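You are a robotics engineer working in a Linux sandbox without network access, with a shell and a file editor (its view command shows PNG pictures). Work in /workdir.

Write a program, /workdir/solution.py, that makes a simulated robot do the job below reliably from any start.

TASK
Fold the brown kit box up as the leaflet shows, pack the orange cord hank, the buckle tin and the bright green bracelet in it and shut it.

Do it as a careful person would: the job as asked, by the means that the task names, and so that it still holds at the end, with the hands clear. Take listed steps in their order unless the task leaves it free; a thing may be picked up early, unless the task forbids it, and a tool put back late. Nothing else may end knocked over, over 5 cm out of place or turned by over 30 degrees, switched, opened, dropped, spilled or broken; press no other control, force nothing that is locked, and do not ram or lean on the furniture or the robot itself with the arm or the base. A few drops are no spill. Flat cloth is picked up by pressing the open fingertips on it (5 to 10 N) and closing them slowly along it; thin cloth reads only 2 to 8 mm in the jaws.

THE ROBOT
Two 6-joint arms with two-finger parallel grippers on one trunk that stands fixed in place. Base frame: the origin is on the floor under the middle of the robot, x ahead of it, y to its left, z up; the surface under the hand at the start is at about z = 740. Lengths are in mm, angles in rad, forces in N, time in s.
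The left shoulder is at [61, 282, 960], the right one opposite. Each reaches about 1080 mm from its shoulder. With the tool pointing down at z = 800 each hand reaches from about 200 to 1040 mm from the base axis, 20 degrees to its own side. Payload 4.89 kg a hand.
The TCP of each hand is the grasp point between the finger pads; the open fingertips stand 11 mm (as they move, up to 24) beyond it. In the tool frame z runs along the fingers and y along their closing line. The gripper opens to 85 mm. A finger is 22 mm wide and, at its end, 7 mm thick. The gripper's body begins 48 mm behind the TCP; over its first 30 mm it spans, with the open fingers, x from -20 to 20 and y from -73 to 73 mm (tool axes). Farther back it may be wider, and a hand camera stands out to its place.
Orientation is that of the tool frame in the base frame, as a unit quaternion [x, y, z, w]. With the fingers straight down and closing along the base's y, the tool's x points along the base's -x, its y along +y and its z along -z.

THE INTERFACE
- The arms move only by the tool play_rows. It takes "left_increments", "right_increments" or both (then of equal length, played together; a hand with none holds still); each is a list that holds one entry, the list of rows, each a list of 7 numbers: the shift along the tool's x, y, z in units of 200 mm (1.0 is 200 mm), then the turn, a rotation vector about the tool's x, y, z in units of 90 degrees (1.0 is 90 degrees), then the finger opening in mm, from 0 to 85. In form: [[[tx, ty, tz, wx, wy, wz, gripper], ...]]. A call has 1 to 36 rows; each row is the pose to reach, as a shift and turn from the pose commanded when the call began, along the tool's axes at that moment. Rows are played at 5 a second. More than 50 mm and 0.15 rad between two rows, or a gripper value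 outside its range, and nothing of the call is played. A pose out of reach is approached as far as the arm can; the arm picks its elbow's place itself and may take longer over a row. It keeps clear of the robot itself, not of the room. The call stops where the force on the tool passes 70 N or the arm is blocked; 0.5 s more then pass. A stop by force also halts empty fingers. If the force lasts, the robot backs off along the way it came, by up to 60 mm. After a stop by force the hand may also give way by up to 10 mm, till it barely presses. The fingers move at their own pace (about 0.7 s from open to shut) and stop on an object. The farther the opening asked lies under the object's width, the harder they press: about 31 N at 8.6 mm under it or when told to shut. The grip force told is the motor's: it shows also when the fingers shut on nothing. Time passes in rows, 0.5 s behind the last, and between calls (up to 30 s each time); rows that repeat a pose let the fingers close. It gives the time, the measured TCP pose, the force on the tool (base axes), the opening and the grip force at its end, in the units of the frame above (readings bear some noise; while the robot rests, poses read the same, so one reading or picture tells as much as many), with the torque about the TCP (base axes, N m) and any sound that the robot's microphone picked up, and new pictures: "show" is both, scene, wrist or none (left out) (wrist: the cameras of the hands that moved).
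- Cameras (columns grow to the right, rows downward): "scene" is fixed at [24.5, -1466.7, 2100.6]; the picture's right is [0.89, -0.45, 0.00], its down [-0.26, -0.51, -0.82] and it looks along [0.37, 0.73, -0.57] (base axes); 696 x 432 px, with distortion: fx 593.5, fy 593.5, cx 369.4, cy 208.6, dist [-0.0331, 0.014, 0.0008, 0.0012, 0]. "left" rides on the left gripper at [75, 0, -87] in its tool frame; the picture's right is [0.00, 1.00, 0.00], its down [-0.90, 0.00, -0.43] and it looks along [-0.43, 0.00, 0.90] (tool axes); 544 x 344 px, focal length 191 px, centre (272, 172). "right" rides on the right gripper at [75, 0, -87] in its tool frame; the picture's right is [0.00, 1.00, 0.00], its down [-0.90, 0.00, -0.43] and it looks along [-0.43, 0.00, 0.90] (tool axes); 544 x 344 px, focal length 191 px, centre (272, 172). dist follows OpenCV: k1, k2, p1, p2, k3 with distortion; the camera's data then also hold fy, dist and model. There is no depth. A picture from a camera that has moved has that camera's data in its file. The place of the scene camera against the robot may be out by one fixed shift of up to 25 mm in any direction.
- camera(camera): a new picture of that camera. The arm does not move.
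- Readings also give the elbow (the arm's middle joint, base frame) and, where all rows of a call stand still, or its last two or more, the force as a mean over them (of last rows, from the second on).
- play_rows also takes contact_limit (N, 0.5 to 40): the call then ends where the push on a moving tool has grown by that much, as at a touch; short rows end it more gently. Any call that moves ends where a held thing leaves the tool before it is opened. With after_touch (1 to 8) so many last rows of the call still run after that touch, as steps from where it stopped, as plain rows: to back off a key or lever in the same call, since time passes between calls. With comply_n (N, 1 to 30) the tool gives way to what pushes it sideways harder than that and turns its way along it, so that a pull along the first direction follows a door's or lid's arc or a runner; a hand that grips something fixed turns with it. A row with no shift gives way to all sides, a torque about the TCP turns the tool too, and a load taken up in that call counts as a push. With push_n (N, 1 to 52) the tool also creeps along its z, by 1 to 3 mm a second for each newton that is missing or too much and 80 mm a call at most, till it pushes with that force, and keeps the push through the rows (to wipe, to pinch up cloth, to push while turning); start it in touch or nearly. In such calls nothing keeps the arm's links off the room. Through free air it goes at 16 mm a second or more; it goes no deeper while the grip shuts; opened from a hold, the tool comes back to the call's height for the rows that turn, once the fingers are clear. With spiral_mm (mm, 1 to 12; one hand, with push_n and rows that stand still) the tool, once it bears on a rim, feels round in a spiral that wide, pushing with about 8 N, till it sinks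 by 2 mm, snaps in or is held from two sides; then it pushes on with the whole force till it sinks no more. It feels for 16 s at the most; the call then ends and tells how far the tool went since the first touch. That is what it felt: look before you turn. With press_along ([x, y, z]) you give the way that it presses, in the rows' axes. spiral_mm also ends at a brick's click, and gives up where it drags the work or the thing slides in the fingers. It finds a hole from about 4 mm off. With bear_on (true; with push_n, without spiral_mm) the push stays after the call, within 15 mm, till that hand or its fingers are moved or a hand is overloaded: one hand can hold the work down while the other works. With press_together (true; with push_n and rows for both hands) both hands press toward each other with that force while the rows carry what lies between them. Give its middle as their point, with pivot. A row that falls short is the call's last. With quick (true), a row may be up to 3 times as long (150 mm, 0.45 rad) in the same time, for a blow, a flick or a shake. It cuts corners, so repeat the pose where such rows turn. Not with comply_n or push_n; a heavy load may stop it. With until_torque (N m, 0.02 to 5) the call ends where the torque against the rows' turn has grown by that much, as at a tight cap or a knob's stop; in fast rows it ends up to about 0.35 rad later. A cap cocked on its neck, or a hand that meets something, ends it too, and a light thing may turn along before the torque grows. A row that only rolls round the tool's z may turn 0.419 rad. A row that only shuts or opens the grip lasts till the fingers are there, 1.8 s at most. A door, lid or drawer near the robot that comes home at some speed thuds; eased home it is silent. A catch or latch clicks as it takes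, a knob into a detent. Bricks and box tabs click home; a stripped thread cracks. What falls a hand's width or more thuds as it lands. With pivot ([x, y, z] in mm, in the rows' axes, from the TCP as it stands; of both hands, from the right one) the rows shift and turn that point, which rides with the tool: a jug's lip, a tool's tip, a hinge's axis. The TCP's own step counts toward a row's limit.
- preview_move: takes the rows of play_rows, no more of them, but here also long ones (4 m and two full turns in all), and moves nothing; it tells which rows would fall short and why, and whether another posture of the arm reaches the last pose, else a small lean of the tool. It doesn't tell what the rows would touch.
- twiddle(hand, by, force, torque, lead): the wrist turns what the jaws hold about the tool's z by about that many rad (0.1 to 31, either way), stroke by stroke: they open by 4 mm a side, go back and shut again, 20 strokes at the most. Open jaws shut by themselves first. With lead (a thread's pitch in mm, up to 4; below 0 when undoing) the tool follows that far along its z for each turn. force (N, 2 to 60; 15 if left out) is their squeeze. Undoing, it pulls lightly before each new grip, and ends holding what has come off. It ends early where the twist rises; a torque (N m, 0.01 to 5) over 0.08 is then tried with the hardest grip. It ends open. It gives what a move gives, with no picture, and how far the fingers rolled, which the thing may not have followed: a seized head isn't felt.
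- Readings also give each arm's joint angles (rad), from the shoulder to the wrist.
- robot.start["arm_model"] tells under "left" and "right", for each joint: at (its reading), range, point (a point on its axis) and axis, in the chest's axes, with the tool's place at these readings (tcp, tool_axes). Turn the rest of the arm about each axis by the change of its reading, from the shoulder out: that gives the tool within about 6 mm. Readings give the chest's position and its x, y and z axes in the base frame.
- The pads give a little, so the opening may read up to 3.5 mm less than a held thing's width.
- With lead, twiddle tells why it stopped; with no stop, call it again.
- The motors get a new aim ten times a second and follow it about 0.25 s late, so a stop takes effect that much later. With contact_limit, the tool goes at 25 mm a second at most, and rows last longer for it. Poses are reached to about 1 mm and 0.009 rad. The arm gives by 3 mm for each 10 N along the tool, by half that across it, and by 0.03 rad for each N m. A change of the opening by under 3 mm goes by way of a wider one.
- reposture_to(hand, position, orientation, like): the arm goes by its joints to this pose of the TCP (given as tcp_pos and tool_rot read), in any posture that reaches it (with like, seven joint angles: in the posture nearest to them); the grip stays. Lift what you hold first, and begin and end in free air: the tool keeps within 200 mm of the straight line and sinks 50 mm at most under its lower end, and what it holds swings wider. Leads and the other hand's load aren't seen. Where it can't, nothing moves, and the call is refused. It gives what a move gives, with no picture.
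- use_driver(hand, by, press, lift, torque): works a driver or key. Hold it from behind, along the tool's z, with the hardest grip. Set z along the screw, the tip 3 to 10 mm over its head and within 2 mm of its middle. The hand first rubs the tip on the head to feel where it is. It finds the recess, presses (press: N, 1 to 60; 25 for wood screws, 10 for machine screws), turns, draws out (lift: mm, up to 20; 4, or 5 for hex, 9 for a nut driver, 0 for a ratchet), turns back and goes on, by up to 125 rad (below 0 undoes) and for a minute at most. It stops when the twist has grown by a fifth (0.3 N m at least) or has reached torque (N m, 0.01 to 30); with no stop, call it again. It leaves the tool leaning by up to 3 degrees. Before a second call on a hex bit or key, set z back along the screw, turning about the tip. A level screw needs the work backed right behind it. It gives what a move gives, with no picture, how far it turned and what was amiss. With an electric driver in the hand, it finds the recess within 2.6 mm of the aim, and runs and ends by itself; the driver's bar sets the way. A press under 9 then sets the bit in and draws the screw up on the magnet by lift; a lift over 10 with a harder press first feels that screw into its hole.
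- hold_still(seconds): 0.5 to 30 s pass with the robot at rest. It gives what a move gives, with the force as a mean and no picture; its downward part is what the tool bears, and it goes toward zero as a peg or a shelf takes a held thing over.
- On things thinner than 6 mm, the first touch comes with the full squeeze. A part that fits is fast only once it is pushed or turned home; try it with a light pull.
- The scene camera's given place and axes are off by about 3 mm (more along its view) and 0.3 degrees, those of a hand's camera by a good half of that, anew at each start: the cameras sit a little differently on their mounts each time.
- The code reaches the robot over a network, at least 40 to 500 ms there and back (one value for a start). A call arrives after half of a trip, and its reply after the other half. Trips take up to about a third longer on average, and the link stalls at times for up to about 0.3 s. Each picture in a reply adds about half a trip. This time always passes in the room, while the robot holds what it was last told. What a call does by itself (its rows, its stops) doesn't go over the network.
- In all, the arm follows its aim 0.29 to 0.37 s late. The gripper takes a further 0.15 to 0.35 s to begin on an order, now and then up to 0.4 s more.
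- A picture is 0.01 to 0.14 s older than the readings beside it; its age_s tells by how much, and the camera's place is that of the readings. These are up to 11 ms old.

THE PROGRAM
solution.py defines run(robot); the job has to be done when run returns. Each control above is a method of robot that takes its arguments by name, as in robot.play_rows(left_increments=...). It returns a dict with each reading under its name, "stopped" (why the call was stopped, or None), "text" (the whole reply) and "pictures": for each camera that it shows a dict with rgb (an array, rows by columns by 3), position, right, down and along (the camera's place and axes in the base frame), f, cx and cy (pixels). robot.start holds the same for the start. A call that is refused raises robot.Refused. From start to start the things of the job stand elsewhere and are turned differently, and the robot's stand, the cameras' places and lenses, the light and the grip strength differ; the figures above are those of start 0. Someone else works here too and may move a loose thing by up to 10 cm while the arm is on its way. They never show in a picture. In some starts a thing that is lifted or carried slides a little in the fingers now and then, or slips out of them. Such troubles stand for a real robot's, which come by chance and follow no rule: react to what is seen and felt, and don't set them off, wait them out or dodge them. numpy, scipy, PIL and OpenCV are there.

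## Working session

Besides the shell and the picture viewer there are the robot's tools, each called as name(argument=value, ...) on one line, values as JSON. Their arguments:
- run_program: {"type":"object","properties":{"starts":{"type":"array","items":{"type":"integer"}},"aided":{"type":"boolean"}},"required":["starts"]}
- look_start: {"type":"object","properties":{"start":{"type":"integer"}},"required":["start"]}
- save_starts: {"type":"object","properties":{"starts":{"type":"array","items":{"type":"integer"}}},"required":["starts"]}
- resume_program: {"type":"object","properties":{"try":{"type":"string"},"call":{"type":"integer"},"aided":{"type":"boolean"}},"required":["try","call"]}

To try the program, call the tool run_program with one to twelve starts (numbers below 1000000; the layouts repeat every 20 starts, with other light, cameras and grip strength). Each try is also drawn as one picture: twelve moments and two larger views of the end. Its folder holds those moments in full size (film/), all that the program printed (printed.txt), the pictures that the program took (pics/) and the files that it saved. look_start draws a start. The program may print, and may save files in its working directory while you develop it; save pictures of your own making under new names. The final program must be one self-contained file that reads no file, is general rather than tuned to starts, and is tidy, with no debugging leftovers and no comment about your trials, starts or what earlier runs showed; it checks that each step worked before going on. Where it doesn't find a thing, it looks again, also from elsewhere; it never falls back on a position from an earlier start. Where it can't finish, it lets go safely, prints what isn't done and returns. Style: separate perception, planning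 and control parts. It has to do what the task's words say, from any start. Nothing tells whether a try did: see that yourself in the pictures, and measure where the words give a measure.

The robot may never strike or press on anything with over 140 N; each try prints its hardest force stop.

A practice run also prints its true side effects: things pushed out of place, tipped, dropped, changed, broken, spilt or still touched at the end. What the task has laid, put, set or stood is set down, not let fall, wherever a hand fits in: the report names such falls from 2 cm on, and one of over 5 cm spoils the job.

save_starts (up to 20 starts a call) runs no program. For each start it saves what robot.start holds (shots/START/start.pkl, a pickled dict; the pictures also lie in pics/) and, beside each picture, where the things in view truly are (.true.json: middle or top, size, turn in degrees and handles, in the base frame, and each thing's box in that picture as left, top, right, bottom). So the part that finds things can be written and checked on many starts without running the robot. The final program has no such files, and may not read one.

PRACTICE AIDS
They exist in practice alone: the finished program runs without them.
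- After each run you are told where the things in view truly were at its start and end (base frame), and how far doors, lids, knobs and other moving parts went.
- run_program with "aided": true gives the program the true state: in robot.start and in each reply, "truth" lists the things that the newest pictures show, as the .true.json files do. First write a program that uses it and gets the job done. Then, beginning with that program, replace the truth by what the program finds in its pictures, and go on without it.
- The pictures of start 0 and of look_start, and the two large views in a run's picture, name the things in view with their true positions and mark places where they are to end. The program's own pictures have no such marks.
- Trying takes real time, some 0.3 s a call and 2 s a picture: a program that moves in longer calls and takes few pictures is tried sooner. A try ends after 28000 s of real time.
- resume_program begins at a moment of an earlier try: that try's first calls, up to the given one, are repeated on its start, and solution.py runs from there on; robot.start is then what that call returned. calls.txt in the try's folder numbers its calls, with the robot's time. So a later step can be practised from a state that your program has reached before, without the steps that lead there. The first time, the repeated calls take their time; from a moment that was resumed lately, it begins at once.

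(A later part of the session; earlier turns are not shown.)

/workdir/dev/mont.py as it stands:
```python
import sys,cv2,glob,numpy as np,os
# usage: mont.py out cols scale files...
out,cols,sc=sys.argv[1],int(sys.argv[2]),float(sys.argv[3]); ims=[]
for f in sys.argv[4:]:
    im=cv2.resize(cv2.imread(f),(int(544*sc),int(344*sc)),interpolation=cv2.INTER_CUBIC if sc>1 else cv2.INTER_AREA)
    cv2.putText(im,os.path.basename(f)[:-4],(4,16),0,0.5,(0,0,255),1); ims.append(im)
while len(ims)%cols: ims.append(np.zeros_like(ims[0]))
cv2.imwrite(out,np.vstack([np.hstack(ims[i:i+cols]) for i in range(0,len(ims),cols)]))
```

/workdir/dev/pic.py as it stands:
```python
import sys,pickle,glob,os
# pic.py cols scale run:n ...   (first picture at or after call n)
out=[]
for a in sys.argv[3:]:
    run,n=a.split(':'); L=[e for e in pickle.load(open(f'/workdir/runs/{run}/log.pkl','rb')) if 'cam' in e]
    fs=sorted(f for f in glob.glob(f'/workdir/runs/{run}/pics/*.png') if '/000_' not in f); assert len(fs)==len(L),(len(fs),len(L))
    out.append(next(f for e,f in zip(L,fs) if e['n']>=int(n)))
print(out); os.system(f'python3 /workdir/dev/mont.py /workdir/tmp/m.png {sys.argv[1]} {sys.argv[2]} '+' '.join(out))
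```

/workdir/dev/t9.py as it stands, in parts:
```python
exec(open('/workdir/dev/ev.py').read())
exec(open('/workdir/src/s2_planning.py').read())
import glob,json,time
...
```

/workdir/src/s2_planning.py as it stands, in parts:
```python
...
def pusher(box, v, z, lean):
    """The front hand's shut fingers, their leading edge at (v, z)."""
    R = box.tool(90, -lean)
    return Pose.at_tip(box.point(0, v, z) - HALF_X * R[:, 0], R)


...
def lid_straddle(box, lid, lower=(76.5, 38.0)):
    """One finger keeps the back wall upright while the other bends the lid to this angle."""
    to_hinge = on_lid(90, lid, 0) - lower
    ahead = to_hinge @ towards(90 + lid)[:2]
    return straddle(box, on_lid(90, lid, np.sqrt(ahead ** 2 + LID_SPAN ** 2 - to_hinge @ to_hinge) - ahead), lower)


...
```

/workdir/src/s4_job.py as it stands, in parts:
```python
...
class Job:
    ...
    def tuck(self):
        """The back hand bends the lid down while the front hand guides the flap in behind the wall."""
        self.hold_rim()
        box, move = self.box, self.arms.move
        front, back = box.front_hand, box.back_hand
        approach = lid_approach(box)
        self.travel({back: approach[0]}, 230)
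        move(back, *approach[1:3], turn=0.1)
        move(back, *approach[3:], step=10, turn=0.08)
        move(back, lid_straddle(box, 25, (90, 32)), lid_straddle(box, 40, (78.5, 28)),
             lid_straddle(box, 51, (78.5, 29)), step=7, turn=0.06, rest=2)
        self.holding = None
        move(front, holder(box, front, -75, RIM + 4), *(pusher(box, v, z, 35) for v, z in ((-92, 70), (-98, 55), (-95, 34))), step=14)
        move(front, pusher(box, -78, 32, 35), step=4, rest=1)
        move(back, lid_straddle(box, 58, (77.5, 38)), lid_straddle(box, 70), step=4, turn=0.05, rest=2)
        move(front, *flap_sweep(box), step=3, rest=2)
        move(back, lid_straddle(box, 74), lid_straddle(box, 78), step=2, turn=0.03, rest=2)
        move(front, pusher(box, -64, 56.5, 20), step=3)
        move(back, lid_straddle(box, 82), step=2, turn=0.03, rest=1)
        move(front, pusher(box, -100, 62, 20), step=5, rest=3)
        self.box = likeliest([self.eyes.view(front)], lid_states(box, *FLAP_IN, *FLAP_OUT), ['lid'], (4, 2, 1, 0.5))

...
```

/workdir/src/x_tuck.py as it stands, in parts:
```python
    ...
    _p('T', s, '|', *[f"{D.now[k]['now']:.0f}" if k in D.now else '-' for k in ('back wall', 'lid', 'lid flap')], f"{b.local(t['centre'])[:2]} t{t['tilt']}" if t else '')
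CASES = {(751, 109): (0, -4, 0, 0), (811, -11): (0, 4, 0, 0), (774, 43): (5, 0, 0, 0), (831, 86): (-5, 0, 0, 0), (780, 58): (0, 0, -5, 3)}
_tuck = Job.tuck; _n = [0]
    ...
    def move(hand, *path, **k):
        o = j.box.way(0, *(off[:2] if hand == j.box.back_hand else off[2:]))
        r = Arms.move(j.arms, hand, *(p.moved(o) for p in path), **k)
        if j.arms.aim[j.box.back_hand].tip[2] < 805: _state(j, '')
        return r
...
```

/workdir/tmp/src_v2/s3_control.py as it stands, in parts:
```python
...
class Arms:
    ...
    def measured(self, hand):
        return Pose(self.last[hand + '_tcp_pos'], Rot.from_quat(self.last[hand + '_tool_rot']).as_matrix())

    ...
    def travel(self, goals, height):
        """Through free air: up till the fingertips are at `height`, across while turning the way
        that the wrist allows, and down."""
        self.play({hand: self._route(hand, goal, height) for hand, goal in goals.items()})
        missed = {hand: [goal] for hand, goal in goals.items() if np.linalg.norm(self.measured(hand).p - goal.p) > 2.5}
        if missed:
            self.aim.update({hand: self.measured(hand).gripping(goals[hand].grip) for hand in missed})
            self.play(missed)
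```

```bash
cd /workdir && for r in 1 2 3 6 8; do echo == $r; grep ' T ' runs/065_start$r/dbg.txt | cut -d' ' -f4- | tr -s ' ' | cut -c1-110 | awk '/==/{print;n=0;next} {n++; if(n>3)print}'; done
```

```text
== 1
== tuck 1 off (0, -4, 0, 0) fw=90 iw=86 lbe=92 lfe=90 ls=90 lid=21 lf=57 rbe=92 rfe=90 rs=91 wt=93
 F[-94.8 34.1] f[ 0.2 -0.4] B[57.4 52.5] f[-0.4 1.8] | 91 46 - [-1.2 -9.1] t0
 F[-79.2 32.5] f[-3. -0.4] B[57.9 52.5] f[2.5 1.7] | 91 51 57 [-1.2 -1.1] t0
 F[-78.9 32.6] f[-2.3 0.1] B[46.7 52.5] f[1.8 1.5] | 91 70 57 [-1.2 -1.1] t0
 F[-60.4 56.8] f[-2.2 0.2] B[46.3 53.8] f[2.2 5.2] | 89 70 113 [-0.2 -5.1] t0
 F[-60.5 56.8] f[-2.3 -0.3] B[43.8 50.3] f[1. 6.7] | 86 80 115 [-0.2 -5.1] t0
 F[-64.5 57. ] f[-3.2 -1. ] B[43.9 49.8] f[0.6 5.2] | 86 81 106 [-0.2 -5.1] t0
 F[-64.6 56.5] f[-3.5 0.1] B[43.8 47.9] f[0.6 5.6] | 86 84 103 [-0.2 -3.1] t0
 F[-99.7 61.8] f[ 0.2 -0.1] B[43.4 44.9] f[0.2 0.6] | 87 88 90 [-0.2 -6.1] t0
seen 88 88.0 100
== 2
== tuck 1 off (0, 4, 0, 0) fw=89 iw=89 lbe=94 lfe=90 ls=91 lid=21 lf=59 rbe=91 rfe=90 rs=89 wt=90
 F[-95.4 36.2] f[-1.3 0.3] B[57.3 62.4] f[0.3 2.1] | 91 40 - [-1.9 -7.1] t0
 F[-79.1 34.9] f[-2. 0.3] B[57.5 62.3] f[1.6 0.6] | 91 44 - [-1.7 -1.1] t0
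 F[-79. 34.6] f[-1.4 0.2] B[48.1 60.9] f[1.8 1.1] | 91 64 59 [-1.6 -0.1] t0
 F[-61. 58.2] f[-3.2 0. ] B[48.6 64.6] f[2.3 8.9] | 87 63 89 [-0.7 -2.1] t0
 F[-61.1 58.1] f[-3.7 0. ] B[47.3 62.8] f[ 3. 14.5] | 84 68 89 [-0.7 -2.1] t0
 F[-65. 59.2] f[-2.3 -1.6] B[46.7 60.2] f[2.1 8. ] | 86 67 84 [-0.7 -2.1] t0
 F[-65.5 59.3] f[-2.7 -0.3] B[45.2 58. ] f[3. 6.8] | 88 65 85 [-0.7 -2.1] t0
 F[-101. 61.4] f[-0.7 -0. ] B[44. 53.1] f[1.6 1.8] | 90 74 58 [ -1. -10.1] t0
seen 88 77.0 55
== tuck 2 off (0, 0, 0, 0) bw=50 fw=89 iw=89 lbe=91 lfe=90 ls=91 lf=58 rbe=90 rfe=90 rs=89 wt=90
 F[-94.8 32.7] f[-0.1 0.6] B[56.9 58.7] f[2.3 0.8] | 84 56 - [-1.3 -4.2] t0
 F[-77.6 30.1] f[-1.6 0.3] B[57.5 58.7] f[2.4 0.2] | 87 54 - [-1.1 0.8] t0
 F[-77.8 30.2] f[-3.2 0. ] B[45.9 56.5] f[3.2 0.2] | 90 68 58 [-1.1 -0.2] t0
 F[-60.8 54.5] f[-3.8 -0.2] B[46. 60.] f[3.9 6.7] | 89 67 100 [-0.2 -1.3] t0
 F[-60.3 55.1] f[-2.4 -0.4] B[43.8 55.4] f[2.5 4.8] | 90 74 111 [-0.2 -1.3] t0
 F[-64.1 55.7] f[-1.9 -0.5] B[44.6 53.6] f[2.1 4. ] | 89 76 102 [-1.1 -0.2] t0
 F[-64.9 55.6] f[-2.7 0.4] B[43.3 52.3] f[3. 4.9] | 90 78 102 [-1.1 -0.2] t0
 F[-99.4 62.2] f[-0.1 0.1] B[43.4 48.9] f[0.6 1.4] | 87 85 91 [-2.2 -3.2] t0
seen 89 84.0 95
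== 3
== tuck 1 off (5, 0, 0, 0) fw=89 iw=90 lbe=93 lfe=90 ls=90 lid=22 lf=61 rbe=96 rfe=90 rs=90 wt=89
 F[-95.1 34.5] f[-0.1 0.8] B[62.6 56. ] f[0.8 2. ] | 91 44 - [-1.4 -3.3] t0
 F[-78.4 32.8] f[-3.5 -0.3] B[63. 56.] f[2.2 0.5] | 91 45 - [-1.4 -0.3] t0
 F[-78.1 32.7] f[-1.9 -0. ] B[51.7 55.1] f[1.9 1.1] | 91 67 61 [-1.4 -0.3] t0
 F[-59.6 56.8] f[-2.7 0. ] B[51.8 57.6] f[2.3 6.1] | 90 65 102 [-1.4 -1.3] t0
 F[-59.7 56.8] f[-2.3 -0.8] B[49.5 52.5] f[1.7 4.7] | 89 75 112 [-1.4 -1.3] t0
 F[-63.8 56.8] f[-1.9 -0.3] B[49.6 51.9] f[0.9 4.2] | 89 76 105 [-1.4 -1.3] t0
 F[-63.8 56.4] f[-2.5 -0.2] B[49.2 49.9] f[0.9 4.5] | 86 82 98 [-1.4 -0.3] t0
 F[-99.7 62.1] f[0.1 0.1] B[48.6 49.3] f[1.1 2.4] | 86 84 92 [-1.4 -3.3] t0
seen 88 83.0 100
== 6
== tuck 1 off (-5, 0, 0, 0) fw=89 iw=89 lbe=93 lfe=90 ls=90 lid=21 lf=60 rbe=94 rfe=90 rs=91 wt=90
 F[-95.1 34.5] f[-0.1 0.9] B[52.8 56.8] f[0.2 2.8] | 91 49 - [-0.9 -4.4] t0
 F[-79.2 32.9] f[-3.9 0.7] B[53.9 56.3] f[ 3.2 -0.1] | 91 51 60 [-0.8 -1.4] t0
 F[-79.7 32.7] f[-7.2 0.1] B[43.4 55.6] f[7.4 0.9] | 91 73 60 [-0.8 -0.4] t4
 F[-60.7 57.4] f[-2.5 -0.1] B[42. 57.7] f[2.6 5.3] | 89 68 110 [-0.9 -5.4] t0
 F[-60.9 57.3] f[-2.5 -1.5] B[39.1 53.7] f[2.2 6. ] | 90 74 120 [-0.9 -5.4] t0
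 F[-65.1 57.5] f[-1.2 0. ] B[39.2 52.9] f[2.2 4.8] | 90 75 113 [-0.9 -5.4] t0
 F[-65.1 56.7] f[-3.6 0.3] B[39. 51.8] f[3. 7.6] | 89 79 114 [-0.9 -5.4] t0
 F[-100.3 61.7] f[-0.4 -0.2] B[38.1 48.8] f[0.6 2. ] | 87 84 92 [-0.9 -8.4] t0
seen 88 85.0 100
== 8
== tuck 1 off (0, 0, -5, 3) fw=90 iw=85 lbe=93 lfe=90 ls=90 lid=20 lf=58 rbe=92 rfe=90 rs=90 wt=94
 F[-99.4 35.6] f[0.1 0.3] B[57.8 56.1] f[0.9 1.5] | 91 47 - [-0.4 -3.2] t0
 F[-82.1 32.9] f[-0.8 0.7] B[57.8 56.1] f[0.8 2.3] | 91 47 - [-0.4 -3.2] t0
 F[-82.6 33. ] f[-1.6 -0.1] B[46.1 54.5] f[1.5 1.2] | 91 68 58 [-0.4 -4.2] t0
 F[-64. 58.4] f[-2.7 0.3] B[46.6 57.4] f[2.5 6.4] | 89 67 102 [-0.4 -4.2] t0
 F[-63.9 58.7] f[-2.4 -0.1] B[43.6 52.3] f[2.2 4.7] | 86 79 105 [-0.4 -4.2] t0
 F[-68.3 57.6] f[-2.7 0.4] B[43.8 51.7] f[2.1 3.5] | 86 80 96 [-0.4 -4.2] t0
 F[-68.5 57.3] f[-3. -0.4] B[43.5 50. ] f[1.6 3.4] | 86 83 93 [-0.4 -3.2] t0
 F[-103.2 63.8] f[-0. 0.] B[43.8 49. ] f[1.2 2.6] | 86 84 92 [-0.4 -3.2] t0
seen 88 83.0 100
```

```bash
cd /workdir && python3 - <<'E'
def sub(f,a,b):
    s=open(f).read(); assert s.count(a)==1,(f,a,s.count(a)); open(f,'w').write(s.replace(a,b))
C,P,J='src/s3_control.py','src/s2_planning.py','src/s4_job.py'
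sub(C,'''        missed = {hand: [goal] for hand, goal in goals.items() if np.linalg.norm(self.measured(hand).p - goal.p) > 2.5}
''','''        self.trim(goals, 2.0)

    def trim(self, goals, within):
        """Makes up for what the hands have missed these poses by, also for the moves that follow."""
        missed = {hand: [goal] for hand, goal in goals.items() if np.linalg.norm(self.measured(hand).p - goal.p) > within}
''')
sub(J,'''        move(front, pusher(box, -78, 32, 35), step=4, rest=1)
''','''        self.arms.trim(self.arms.aim, 0.8)
        move(front, pusher(box, -78, 32, 35), step=4, rest=1)
''')
sub(J,'lid_straddle(box, 70)','lid_straddle(box, 71.5)')
sub(J,'lid_straddle(box, 74), lid_straddle(box, 78)','lid_straddle(box, 75), lid_straddle(box, 79)')
sub(J,'lid_straddle(box, 82)','lid_straddle(box, 83)')
s=open('src/x_tuck.py').read()
s=s.replace('''CASES = {(751, 109): (0, -4, 0, 0), (811, -11): (0, 4, 0, 0), (774, 43): (5, 0, 0, 0), (831, 86): (-5, 0, 0, 0), (780, 58): (0, 0, -5, 3)}''',
'''CASES = {(751, 109): (0, -3.5, 0, 0), (811, -11): (0, 3.5, 0, 0), (774, 43): (0, 0, 0, 0), (831, 86): (0, -6, 0, 0), (780, 58): (0, 2.5, 0, -2)}''')
open('src/x_tuck.py','w').write(s)
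E
./mk.sh x_tuck.py
```

```text
1800 ../solution.py
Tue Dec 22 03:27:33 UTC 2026
```

run_program(starts=[1,2,3,6,8], aided=true)

```text
start 1: the program ran to its end; ended at 876 s after 396 calls; force stops 0; side effects: none; picture: runs/066_start1/film.png
truly, at the start (base frame, mm): brown kit box middle [751.0, 109.0, 741.0], turned -156.0 degrees; orange cord hank middle [881.0, 345.0, 750.0], turned 69.0 degrees; brown kit box inside top [752.0, 108.0, 743.0], turned -156.0 degrees; buckle tin middle [665.0, -174.0, 749.0], turned -18.0 degrees; bright green bracelet middle [827.0, -306.0, 749.0], turned 65.0 degrees; brown kit box right lid wing middle [740.0, -113.0, 741.0], turned to 0.0 degrees (shut 90.0, open 0.0); brown kit box inner wall middle [688.0, 250.0, 741.0], turned to 0.0 degrees (shut 90.0, open 0.0); brown kit box wall top middle [699.0, 225.0, 741.0], turned to -0.0 degrees (shut 90.0, open 0.0); brown kit box right front ear middle [609.0, 158.0, 741.0], turned to -0.0 degrees (shut 90.0, open 0.0); brown kit box front wall middle [710.0, 201.0, 741.0], turned to -0.0 degrees (shut 90.0, open 0.0); brown kit box right back ear middle [691.0, -27.0, 741.0], turned to 0.0 degrees (shut 90.0, open 0.0); brown kit box lid flap middle [867.0, -152.0, 741.0], turned to 0.0 degrees (shut 90.0, open 0.0); brown kit box lid middle [830.0, -69.0, 741.0], turned to 0.0 degrees (shut 90.0, open 0.0); brown kit box right side middle [650.0, 64.0, 741.0], turned to 0.0 degrees (shut 90.0, open 0.0); brown kit box left front ear middle [810.0, 247.0, 741.0], turned to -0.0 degrees (shut 90.0, open 0.0); brown kit box back wall middle [792.0, 18.0, 741.0], turned to -0.0 degrees (shut 90.0, open 0.0)
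truly, at the end (base frame, mm): brown kit box inside top [697.0, 4.0, 743.0], turned -178.0 degrees; brown kit box wall top middle [695.0, 79.0, 788.0], turned to 92.5 degrees (shut 90.0, open 0.0)
truly, parts that move: brown kit box right lid wing turns from 90 (shut) to 0 (open) degrees: 0 at the start, -0.1 to 159.2 on the way, 93.3 at the end; brown kit box inner wall turns from 90 (shut) to 0 (open) degrees: 0 at the start, 0 to 108.7 on the way, 86.6 at the end; brown kit box wall top turns from 90 (shut) to 0 (open) degrees: -0 at the start, -0 to 98.8 on the way, 92.5 at the end; brown kit box right front ear turns from 90 (shut) to 0 (open) degrees: -0 at the start, -56.5 to 164.7 on the way, 89.6 at the end; brown kit box front wall turns from 90 (shut) to 0 (open) degrees: -0 at the start, -0 to 90.9 on the way, 89.4 at the end; brown kit box right back ear turns from 90 (shut) to 0 (open) degrees: 0 at the start, -56.5 to 163.4 on the way, 89.4 at the end; brown kit box lid flap turns from 90 (shut) to 0 (open) degrees: 0 at the start, 0 to 111.7 on the way, 85.9 at the end; brown kit box lid turns from 90 (shut) to 0 (open) degrees: 0 at the start, -0.3 to 93.8 on the way, 93.8 at the end
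The box is folded, packed and shut.

start 2: the program ran to its end; ended at 871 s after 414 calls; force stops 0; side effects: none; picture: runs/066_start2/film.png
truly, at the start (base frame, mm): brown kit box middle [811.0, -11.0, 741.0], turned 20.0 degrees; orange cord hank middle [910.0, 491.0, 750.0], turned -25.0 degrees; brown kit box inside top [810.0, -9.0, 743.0], turned 20.0 degrees; buckle tin middle [721.0, -263.0, 749.0], turned 91.0 degrees; bright green bracelet middle [912.0, -328.0, 749.0], turned 156.0 degrees; brown kit box lid flap middle [711.0, 257.0, 741.0], turned to 0.0 degrees (shut 90.0, open 0.0); brown kit box lid middle [743.0, 172.0, 741.0], turned to 0.0 degrees (shut 90.0, open 0.0); brown kit box left lid wing middle [648.0, 140.0, 741.0], turned to 0.0 degrees (shut 90.0, open 0.0); brown kit box right lid wing middle [835.0, 210.0, 741.0], turned to 0.0 degrees (shut 90.0, open 0.0); brown kit box back wall middle [776.0, 83.0, 741.0], turned to -0.0 degrees (shut 90.0, open 0.0); brown kit box left back ear middle [673.0, 44.0, 741.0], turned to 0.0 degrees (shut 90.0, open 0.0); brown kit box right back ear middle [879.0, 121.0, 741.0], turned to 0.0 degrees (shut 90.0, open 0.0); brown kit box left front ear middle [744.0, -145.0, 741.0], turned to -0.0 degrees (shut 90.0, open 0.0); brown kit box left side middle [708.0, -49.0, 741.0], turned to 0.0 degrees (shut 90.0, open 0.0); brown kit box inner wall middle [865.0, -155.0, 741.0], turned to 0.0 degrees (shut 90.0, open 0.0); brown kit box right side middle [914.0, 28.0, 741.0], turned to 0.0 degrees (shut 90.0, open 0.0)
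truly, at the end (base frame, mm): brown kit box middle [699.0, -10.0, 741.0], turned -2.0 degrees; brown kit box inside top [699.0, -8.0, 743.0], turned -2.0 degrees; brown kit box wall top middle [697.0, -83.0, 789.0], turned to 89.6 degrees (shut 90.0, open 0.0)
truly, parts that move: brown kit box lid flap turns from 90 (shut) to 0 (open) degrees: 0 at the start, 0 to 113.9 on the way, 86.5 at the end; brown kit box lid turns from 90 (shut) to 0 (open) degrees: 0 at the start, -0.2 to 93.1 on the way, 93.1 at the end; brown kit box left lid wing turns from 90 (shut) to 0 (open) degrees: 0 at the start, -0.2 to 158.4 on the way, 93.2 at the end; brown kit box right lid wing turns from 90 (shut) to 0 (open) degrees: 0 at the start, 0 to 160 on the way, 92.5 at the end; brown kit box back wall turns from 90 (shut) to 0 (open) degrees: -0 at the start, -0.6 to 90.7 on the way, 87.4 at the end; brown kit box left back ear turns from 90 (shut) to 0 (open) degrees: 0 at the start, -54 to 171.2 on the way, 89.4 at the end; brown kit box right back ear turns from 90 (shut) to 0 (open) degrees: 0 at the start, -31.6 to 165.2 on the way, 89.4 at the end; brown kit box left front ear turns from 90 (shut) to 0 (open) degrees: -0 at the start, -54 to 163.6 on the way, 89.6 at the end
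The box is folded, packed and shut.

start 3: the program ran to its end; ended at 799 s after 347 calls; force stops 0; side effects: none; picture: runs/066_start3/film.png
truly, at the start (base frame, mm): brown kit box middle [774.0, 43.0, 741.0], turned 159.0 degrees; orange cord hank middle [866.0, 345.0, 750.0], turned -116.0 degrees; brown kit box inside top [774.0, 41.0, 743.0], turned 159.0 degrees; buckle tin middle [709.0, -350.0, 749.0], turned 14.0 degrees; bright green bracelet middle [967.0, -113.0, 749.0], turned -45.0 degrees; brown kit box lid flap middle [670.0, -223.0, 741.0], turned to 0.0 degrees (shut 90.0, open 0.0); brown kit box right front ear middle [709.0, 178.0, 741.0], turned to -0.0 degrees (shut 90.0, open 0.0); brown kit box right side middle [672.0, 83.0, 741.0], turned to -0.0 degrees (shut 90.0, open 0.0); brown kit box left lid wing middle [795.0, -178.0, 741.0], turned to 0.0 degrees (shut 90.0, open 0.0); brown kit box lid middle [703.0, -139.0, 741.0], turned to -0.0 degrees (shut 90.0, open 0.0); brown kit box front wall middle [811.0, 136.0, 741.0], turned to -0.0 degrees (shut 90.0, open 0.0); brown kit box wall top middle [821.0, 161.0, 741.0], turned to -0.0 degrees (shut 90.0, open 0.0); brown kit box inner wall middle [830.0, 186.0, 741.0], turned to 0.0 degrees (shut 90.0, open 0.0); brown kit box right lid wing middle [609.0, -105.0, 741.0], turned to 0.0 degrees (shut 90.0, open 0.0); brown kit box right back ear middle [636.0, -10.0, 741.0], turned to 0.0 degrees (shut 90.0, open 0.0); brown kit box back wall middle [738.0, -51.0, 741.0], turned to -0.0 degrees (shut 90.0, open 0.0)
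truly, at the end (base frame, mm): brown kit box middle [741.0, 8.0, 741.0], turned 180.0 degrees; brown kit box inside top [741.0, 6.0, 743.0], turned 180.0 degrees
truly, parts that move: brown kit box lid flap turns from 90 (shut) to 0 (open) degrees: 0 at the start, 0 to 111.6 on the way, 85.8 at the end; brown kit box right front ear turns from 90 (shut) to 0 (open) degrees: -0 at the start, -57 to 163.9 on the way, 89.6 at the end; brown kit box right side turns from 90 (shut) to 0 (open) degrees: -0 at the start, -2 to 154.7 on the way, 89.7 at the end; brown kit box left lid wing turns from 90 (shut) to 0 (open) degrees: 0 at the start, 0 to 158.3 on the way, 93.3 at the end; brown kit box lid turns from 90 (shut) to 0 (open) degrees: -0 at the start, -0.3 to 93.9 on the way, 93.9 at the end; brown kit box front wall turns from 90 (shut) to 0 (open) degrees: -0 at the start, -0 to 90.5 on the way, 89.4 at the end; brown kit box wall top turns from 90 (shut) to 0 (open) degrees: -0 at the start, -0 to 97.3 on the way, 90.2 at the end; brown kit box inner wall turns from 90 (shut) to 0 (open) degrees: 0 at the start, 0 to 109.8 on the way, 89 at the end
The box is folded, packed and shut.

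start 6: the program ran to its end; ended at 925 s after 413 calls; force stops 0; side effects: none; picture: runs/066_start6/film.png
truly, at the start (base frame, mm): brown kit box middle [831.0, 86.0, 741.0], turned 176.0 degrees; orange cord hank middle [970.0, 308.0, 750.0], turned -16.0 degrees; brown kit box inside top [831.0, 84.0, 743.0], turned 176.0 degrees; buckle tin middle [751.0, -286.0, 749.0], turned -148.0 degrees; bright green bracelet middle [924.0, -295.0, 749.0], turned 74.0 degrees; brown kit box right lid wing middle [716.0, -104.0, 741.0], turned to 0.0 degrees (shut 90.0, open 0.0); brown kit box right front ear middle [729.0, 196.0, 741.0], turned to -0.0 degrees (shut 90.0, open 0.0); brown kit box right side middle [721.0, 94.0, 741.0], turned to 0.0 degrees (shut 90.0, open 0.0); brown kit box lid flap middle [809.0, -199.0, 741.0], turned to 0.0 degrees (shut 90.0, open 0.0); brown kit box right back ear middle [714.0, -5.0, 741.0], turned to 0.0 degrees (shut 90.0, open 0.0); brown kit box lid middle [816.0, -109.0, 741.0], turned to 0.0 degrees (shut 90.0, open 0.0); brown kit box front wall middle [839.0, 186.0, 741.0], turned to -0.0 degrees (shut 90.0, open 0.0); brown kit box wall top middle [841.0, 212.0, 741.0], turned to -0.0 degrees (shut 90.0, open 0.0); brown kit box inner wall middle [843.0, 239.0, 741.0], turned to 0.0 degrees (shut 90.0, open 0.0)
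truly, at the end (base frame, mm): brown kit box middle [682.0, 6.0, 741.0], turned 179.0 degrees; brown kit box inside top [682.0, 5.0, 743.0], turned 179.0 degrees; brown kit box wall top middle [683.0, 80.0, 789.0], turned to 88.9 degrees (shut 90.0, open 0.0)
truly, parts that move: brown kit box right lid wing turns from 90 (shut) to 0 (open) degrees: 0 at the start, 0 to 160 on the way, 93.5 at the end; brown kit box right front ear turns from 90 (shut) to 0 (open) degrees: -0 at the start, -61.1 to 163.1 on the way, 89.6 at the end; brown kit box right side turns from 90 (shut) to 0 (open) degrees: 0 at the start, -0.1 to 155.4 on the way, 90.4 at the end; brown kit box lid flap turns from 90 (shut) to 0 (open) degrees: 0 at the start, 0 to 111.2 on the way, 85.8 at the end; brown kit box right back ear turns from 90 (shut) to 0 (open) degrees: 0 at the start, -61.1 to 166.1 on the way, 89.4 at the end; brown kit box lid turns from 90 (shut) to 0 (open) degrees: 0 at the start, -0.2 to 93.8 on the way, 93.8 at the end; brown kit box front wall turns from 90 (shut) to 0 (open) degrees: -0 at the start, -0 to 90.7 on the way, 89.4 at the end; brown kit box wall top turns from 90 (shut) to 0 (open) degrees: -0 at the start, -0 to 97.9 on the way, 88.9 at the end
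The box is folded, packed and shut.

start 8: the program ran to its end; ended at 790 s after 364 calls; force stops 0; side effects: kit box on the floor; picture: runs/066_start8/film.png
truly, at the start (base frame, mm): brown kit box middle [780.0, 58.0, 741.0], turned 11.0 degrees; orange cord hank middle [885.0, 441.0, 750.0], turned 74.0 degrees; brown kit box inside top [779.0, 59.0, 743.0], turned 11.0 degrees; buckle tin middle [790.0, -182.0, 749.0], turned -62.0 degrees; bright green bracelet middle [781.0, -310.0, 749.0], turned -130.0 degrees; brown kit box left lid wing middle [645.0, 234.0, 741.0], turned to 0.0 degrees (shut 90.0, open 0.0); brown kit box lid flap middle [726.0, 338.0, 741.0], turned to 0.0 degrees (shut 90.0, open 0.0); brown kit box left front ear middle [691.0, -63.0, 741.0], turned to -0.0 degrees (shut 90.0, open 0.0); brown kit box left back ear middle [653.0, 135.0, 741.0], turned to 0.0 degrees (shut 90.0, open 0.0); brown kit box lid middle [743.0, 250.0, 741.0], turned to 0.0 degrees (shut 90.0, open 0.0); brown kit box back wall middle [761.0, 156.0, 741.0], turned to -0.0 degrees (shut 90.0, open 0.0); brown kit box inner wall middle [809.0, -93.0, 741.0], turned to 0.0 degrees (shut 90.0, open 0.0); brown kit box left side middle [672.0, 37.0, 741.0], turned to 0.0 degrees (shut 90.0, open 0.0); brown kit box wall top middle [804.0, -67.0, 741.0], turned to -0.0 degrees (shut 90.0, open 0.0); brown kit box right lid wing middle [841.0, 271.0, 741.0], turned to 0.0 degrees (shut 90.0, open 0.0); brown kit box front wall middle [799.0, -41.0, 741.0], turned to -0.0 degrees (shut 90.0, open 0.0)
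truly, at the end (base frame, mm): brown kit box middle [621.0, -81.0, 1.0], turned -2.0 degrees; orange cord hank middle [611.0, -38.0, 13.0], turned -23.0 degrees; brown kit box inside top [621.0, -79.0, 3.0], turned -2.0 degrees; buckle tin middle [563.0, -64.0, 12.0], turned -75.0 degrees; bright green bracelet middle [781.0, -310.0, 749.0], turned -130.0 degrees
truly, parts that move: brown kit box left lid wing turns from 90 (shut) to 0 (open) degrees: 0 at the start, -0.5 to 159.9 on the way, 94.3 at the end; brown kit box lid flap turns from 90 (shut) to 0 (open) degrees: 0 at the start, 0 to 101.5 on the way, 59.4 at the end; brown kit box left front ear turns from 90 (shut) to 0 (open) degrees: -0 at the start, -59.9 to 165.8 on the way, 89.6 at the end; brown kit box left back ear turns from 90 (shut) to 0 (open) degrees: 0 at the start, -59.9 to 162.8 on the way, 85.7 at the end; brown kit box lid turns from 90 (shut) to 0 (open) degrees: 0 at the start, -0.2 to 44.4 on the way, 19.6 at the end; brown kit box back wall turns from 90 (shut) to 0 (open) degrees: -0 at the start, -0.6 to 45.8 on the way, 35.9 at the end; brown kit box inner wall turns from 90 (shut) to 0 (open) degrees: 0 at the start, 0 to 108.8 on the way, 89.2 at the end; brown kit box left side turns from 90 (shut) to 0 (open) degrees: 0 at the start, -0.3 to 155 on the way, 90.1 at the end
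Stopped while packing the tin: the tin is not to be found. Not done: packing the tin, packing the bracelet, checking the contents, shutting the lid, pushing the box in from the table's edge
```

```bash
cd /workdir && awk -F'[# ]' '$2>195' runs/066_start8/dbg.txt | cut -c1-260 | head -50; head -12 runs/066_start8/dbg.txt | cut -c1-200; for r in 1 2 3 6; do echo == $r; grep ' T ' runs/066_start$r/dbg.txt | cut -d' ' -f4- | tr -s ' ' | cut -c1-110 | awk '/==/{print;n=0;next} {n++; if(n>5)print}'; done
```

```text
#208 498s box l [682.6  -2. ] 90.9 q0.79 err[ 0.5 -4. ] -0.1 t0 flap:53 |iw=89 lbe=92 llw=94 ls=90 lf=59 rbe=95 rlw=96 rs=92 wt=90
#213 506s box lr [680.    0.9] 90.9 q0.79 err[0.  0.9] -0.1 t0 
#217 512s box l [680.9   0.7] 91.0 q0.88 err[ 0.9 -0.3] 0.0 t0 
#234 564s box lr [679.4   1.3] 90.9 q0.87 err[-0.6  1.3] -0.1 t0 bw:46 lid:22 |bw=46 fw=89 iw=89 lbe=92 lfe=90 ls=90 lid=22 rbe=95 rfe=90 rs=91 wt=90
#238 573s thing hank l [885.  440.5] err[ 0.  -0.5] z750 tilt0 0
#241 580s picked hank left [254.   0.   0.   0.] w 29.3
#242 580s box r [678.    1.2] 90.6 q0.98 err[-1.   2.2] -0.4 t0 
#251 602s thing hank l None true [707.0, 50.0, 781.0] tilt40
#253 606s thing hank l None true [707.0, 50.0, 781.0] tilt40
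#256 610s thing hank l None true [707.0, 50.0, 781.0] tilt40
#264 619s box lr [598.6  16.9] 93.8 q0.93 err[-0.3  1. ] -0.2 t0 
#267 624s thing hank l [697.8  59.1] err[-9.2  9.1] z781 tilt40 -11
#269 627s thing hank l [691.   49.6] err[-16.   -0.4] z781 tilt40 2
#272 634s picked hank left [182. -30.   0.   0.] w 28.4
#281 652s thing hank l [699.5 420.3] err[-0.5  0.3] z750 tilt0 -1
#284 656s thing hank l [698.9 420.6] err[-1.1  0.6] z750 tilt0 -0
#287 663s picked hank left [-178.    0.    0.    0.] w 28.8
#288 663s box r [604.4  22.6] 102.0 q0.96 err[-0.3  1.7] 0.0 t0 
#289 667s >>  row 14 (left hand): the held thing left the tool
#291 669s !! carry stopped in row 14 (left hand): the held thing left the tool; the commanded pose is now the measured one
#295 675s thing hank l [737.1 368. ] err[-0.9  1. ] z750 tilt0 1
#298 679s box lr [604.8  22.1] 102.6 q0.93 err[0.1 1.1] 0.6 t0 
#301 684s thing hank l [737.1 367.7] err[-0.9  0.7] z750 tilt0 0
#304 690s picked hank left [-176.    0.    0.    0.] w 29.1
#305 690s box r [604.2  22.9] 102.1 q0.93 err[-0.4  2. ] 0.1 t0 
#314 712s thing hank l [586.4  67.9] err[0.4 0.9] z753 tilt0 1
#318 716s box lr [605.  22.] 102.7 q0.94 err[0.2 1. ] 0.7 t0 
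#321 721s thing tin r [ 879.9 -218.5] err[0.9 1.5] z749 tilt0
#324 728s picked tin right [180   0   0   0] w 48.6
#325 728s box l [605.4  21.1] 102.2 q0.98 err[0.4 0. ] 0.2 t0 
#334 748s thing tin r None true [544.0, -82.0, 701.0] tilt56
#335 752s >>  heard: thud 
#337 753s thing tin r None true [563.0, -64.0, 12.0] tilt0
#339 756s thing tin r None true [563.0, -64.0, 12.0] tilt0
#341 759s thing tin r None true [563.0, -64.0, 12.0] tilt0
#344 762s thing tin r None true [563.0, -64.0, 12.0] tilt0
#347 765s thing tin r None true [563.0, -64.0, 12.0] tilt0
#351 771s thing tin l None true [563.0, -64.0, 12.0] tilt0
#354 776s thing tin l None true [563.0, -64.0, 12.0] tilt0
#356 779s thing tin l None true [563.0, -64.0, 12.0] tilt0
#358 781s thing tin l None true [563.0, -64.0, 12.0] tilt0
#361 785s thing tin l None true [563.0, -64.0, 12.0] tilt0
#363 789s !! put the tin is not to be found
#364 790s end  cpu 12
#4 3s box lr [779.   58.2] 100.9 q0.98 err[-0.9  0.4] -0.1 t0 
#4 3s thing hank l None true [885.0, 441.0, 750.0] tilt0
#4 3s table 576.0 586.0 1662 {'bracelet': array([ 783.1, -307.9]), 'tin': array([ 791.3, -181.1]), 'hank': array([885.6, 442.6])}
#6 9s thing tin r [ 790.8 -182.2] err[ 0.8 -0.2] z749 tilt0
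#9 16s picked tin right [180   0   0   0] w 48.5
#18 31s thing tin r [ 880.2 -220. ] err[ 1.2 -0. ] z749 tilt0
#22 36s box lr [779.   58.2] 100.9 q0.98 err[-1.   0.4] -0.1 t0 
#25 41s box r [778.9  57.9] 100.9 q0.99 err[-1.1  0.2] -0.1 t0 
#27 45s felt 739.66
#33 57s box lr [703.7   7.9] 94.3 q0.93 err[-0.3 -0. ] 0.3 t0 
#35 62s box r [703.2   8.3] 94.2 q0.99 err[-0.8  0.3] 0.2 t0 
#37 65s felt 739.71
== 1
== tuck 1 off (0, -3.5, 0, 0) fw=89 iw=88 lbe=92 lfe=90 ls=91 lid=22 lf=59 rbe=93 rfe=90 rs=91 wt=91
 F[-78.5 32.4] f[-3.1 0.2] B[45.5 51.5] f[3.6 1.3] | 91 72 58 [-1.1 -0.2] t0
 F[-59.8 57.7] f[-2.6 0.2] B[45.1 50.8] f[3.1 2.3] | 86 78 110 [-1.1 -3.2] t0
 F[-60.6 55.6] f[-3.6 0.2] B[43.7 50.2] f[2. 6.8] | 86 82 112 [-1.1 -2.2] t0
 F[-64.5 56.6] f[-3.3 -0.5] B[43.8 49.6] f[1.9 5.7] | 86 83 102 [-1.1 -2.2] t0
 F[-65.1 55.9] f[-4. 0.2] B[43.1 47.6] f[4.1 5.9] | 87 86 100 [-1.1 -2.2] t0
 F[-99.5 62.1] f[ 0.1 -0. ] B[43.1 45.4] f[ 0. -0.] | 87 89 89 [-1. -4.2] t0
seen 87 95.0 91
== 2
== tuck 1 off (0, 3.5, 0, 0) fw=89 iw=89 lbe=96 lfe=90 ls=90 lid=22 lf=60 rbe=92 rfe=90 rs=89 wt=90
 F[-77.1 33.1] f[-2.4 -0.2] B[47.2 57.8] f[2.8 1.7] | 91 67 60 [-0.8 1.1] t0
 F[-59.3 56.5] f[-2.8 -0. ] B[47.3 60.6] f[2.4 6.5] | 89 66 102 [-0.8 -1.9] t0
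 F[-59. 57.2] f[-2.3 -0.6] B[43.6 56.3] f[1.9 6.2] | 90 72 114 [-0.8 -0.9] t0
 F[-63.2 57.3] f[-1.6 0.3] B[43.7 55.2] f[1.8 4. ] | 91 73 107 [-0.8 -0.9] t0
 F[-63.9 56.4] f[-2.6 0.1] B[42.7 53.9] f[2.3 4.2] | 91 75 108 [-0.8 -1.9] t0
 F[-99. 62.4] f[-0.1 0. ] B[43. 52.2] f[0.6 2.6] | 88 81 93 [-0.7 -5.9] t0
seen 88 82.0 100
== 3
== tuck 1 off (0, 0, 0, 0) fw=89 iw=89 lbe=93 lfe=90 ls=91 lid=21 lf=61 rbe=93 rfe=90 rs=90 wt=90
 F[-78.1 32.7] f[-2.4 0.2] B[45.6 54.9] f[3.2 0.6] | 91 71 60 [-0.2 0.1] t0
 F[-60. 57.] f[-2.4 0.1] B[46. 57.3] f[2.6 5.1] | 89 69 107 [-0.2 -0.9] t0
 F[-60.3 56.9] f[-2.6 -0.5] B[44. 52.7] f[2.8 5.6] | 89 77 112 [-0.2 -0.9] t0
 F[-64.3 57. ] f[-3. 0.] B[44.1 51.9] f[1.3 4.6] | 89 78 103 [-0.2 -0.9] t0
 F[-64.6 56.5] f[-3.5 0.8] B[43.4 50.1] f[4.1 5.9] | 89 82 104 [-0.2 -0.9] t0
 F[-100.9 61.6] f[-0.1 0.1] B[43.1 48.2] f[ 0. -0.1] | 87 86 91 [-0.2 -2.9] t0
seen 88 86.0 100
== 6
== tuck 1 off (0, -6, 0, 0) fw=89 iw=89 lbe=96 lfe=90 ls=90 lid=22 lf=65 rbe=95 rfe=90 rs=90 wt=90
 F[-79.5 31.1] f[-1.1 0.1] B[45.1 48.3] f[0.4 1.5] | 91 76 64 [-0.2 -1.5] t0
 F[-68.3 58.8] f[-17.8 6.3] B[51.2 48.8] f[15. 0.4] | 91 76 78 [0.9 6.5] t0
 F[-68.3 58.4] f[-17.9 5. ] B[48.5 50.5] f[17.5 8.4] | 91 76 78 [0.9 7.5] t0
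 F[-69.6 57.3] f[-11.7 2.4] B[48.4 49.9] f[15.5 8.2] | 91 77 76 [0.9 6.5] t0
 F[-69.8 57.9] f[-12.7 4.2] B[47. 48.7] f[13.6 10.2] | 91 79 70 [0.9 5.5] t0
 F[-100.7 61.3] f[ 0. -0.5] B[42.2 44.3] f[1.8 6.2] | 91 84 47 [-0.2 -1.5] t0
seen 88 90.0 55
== tuck 2 off (0, 0, 0, 0) fw=89 iw=90 lbe=90 lfe=90 ls=90 lid=50 rbe=91 rfe=90 rlw=94 rs=90 wt=89
 F[-78.7 31.9] f[-1.4 -0. ] B[45.8 54.3] f[ 1.6 -0. ] | 91 71 54 [-0.9 0.2] t0
 F[-60.5 56.5] f[-1.9 -0.1] B[46.8 56.4] f[2.7 5.1] | 87 72 105 [ 0.1 -1.8] t0
 F[-60.9 56.5] f[-2.9 0.2] B[44.7 52.3] f[3.4 4.2] | 88 79 109 [-0.9 -1.8] t0
 F[-64.4 56. ] f[-1.6 0. ] B[44.7 51.8] f[3.3 3.8] | 88 79 102 [-0.9 -1.8] t0
 F[-65.2 55.5] f[-4.3 0.1] B[43.8 49.8] f[3.2 3.8] | 87 83 100 [ 0.1 -1.8] t0
 F[-99.9 61. ] f[-0.2 -0.1] B[43.2 48.1] f[0.3 0.2] | 87 86 91 [ 0. -4.8] t0
seen 88 85.0 100
```

```bash
cd /workdir && sed -n 238,252p runs/066_start8/calls.txt | tr '\n' ';'; sed -n 322,336p runs/066_start8/calls.txt | tr '\n' ';'; python3 dev/pic.py 3 1 066_start8:238 066_start8:242 066_start8:251 066_start8:253 066_start8:269 066_start8:325
```

```text
238 573.4 s camera;239 574.9 s play_rows;240 577.8 s play_rows;241 580.2 s play_rows;242 580.3 s camera;243 588.6 s play_rows;244 591.8 s play_rows;245 592.9 s play_rows;246 594.3 s hold_still;247 595.5 s play_rows;248 597.4 s play_rows;249 599.2 s play_rows;250 602.0 s play_rows;251 602.2 s camera;252 605.5 s play_rows;322 722.8 s play_rows;323 725.8 s play_rows;324 728.2 s play_rows;325 728.3 s camera;326 735.1 s play_rows;327 737.3 s play_rows;328 739.4 s play_rows;329 740.8 s hold_still;330 742.0 s play_rows;331 744.0 s play_rows;332 745.7 s play_rows;333 748.1 s play_rows;334 748.2 s camera;335 751.9 s play_rows;336 752.8 s play_rows;['/workdir/runs/066_start8/pics/281_left.png', '/workdir/runs/066_start8/pics/285_right.png',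 '/workdir/runs/066_start8/pics/295_left.png', '/workdir/runs/066_start8/pics/297_left.png', '/workdir/runs/066_start8/pics/314_left.png', '/workdir/runs/066_start8/pics/372_left.png']
```

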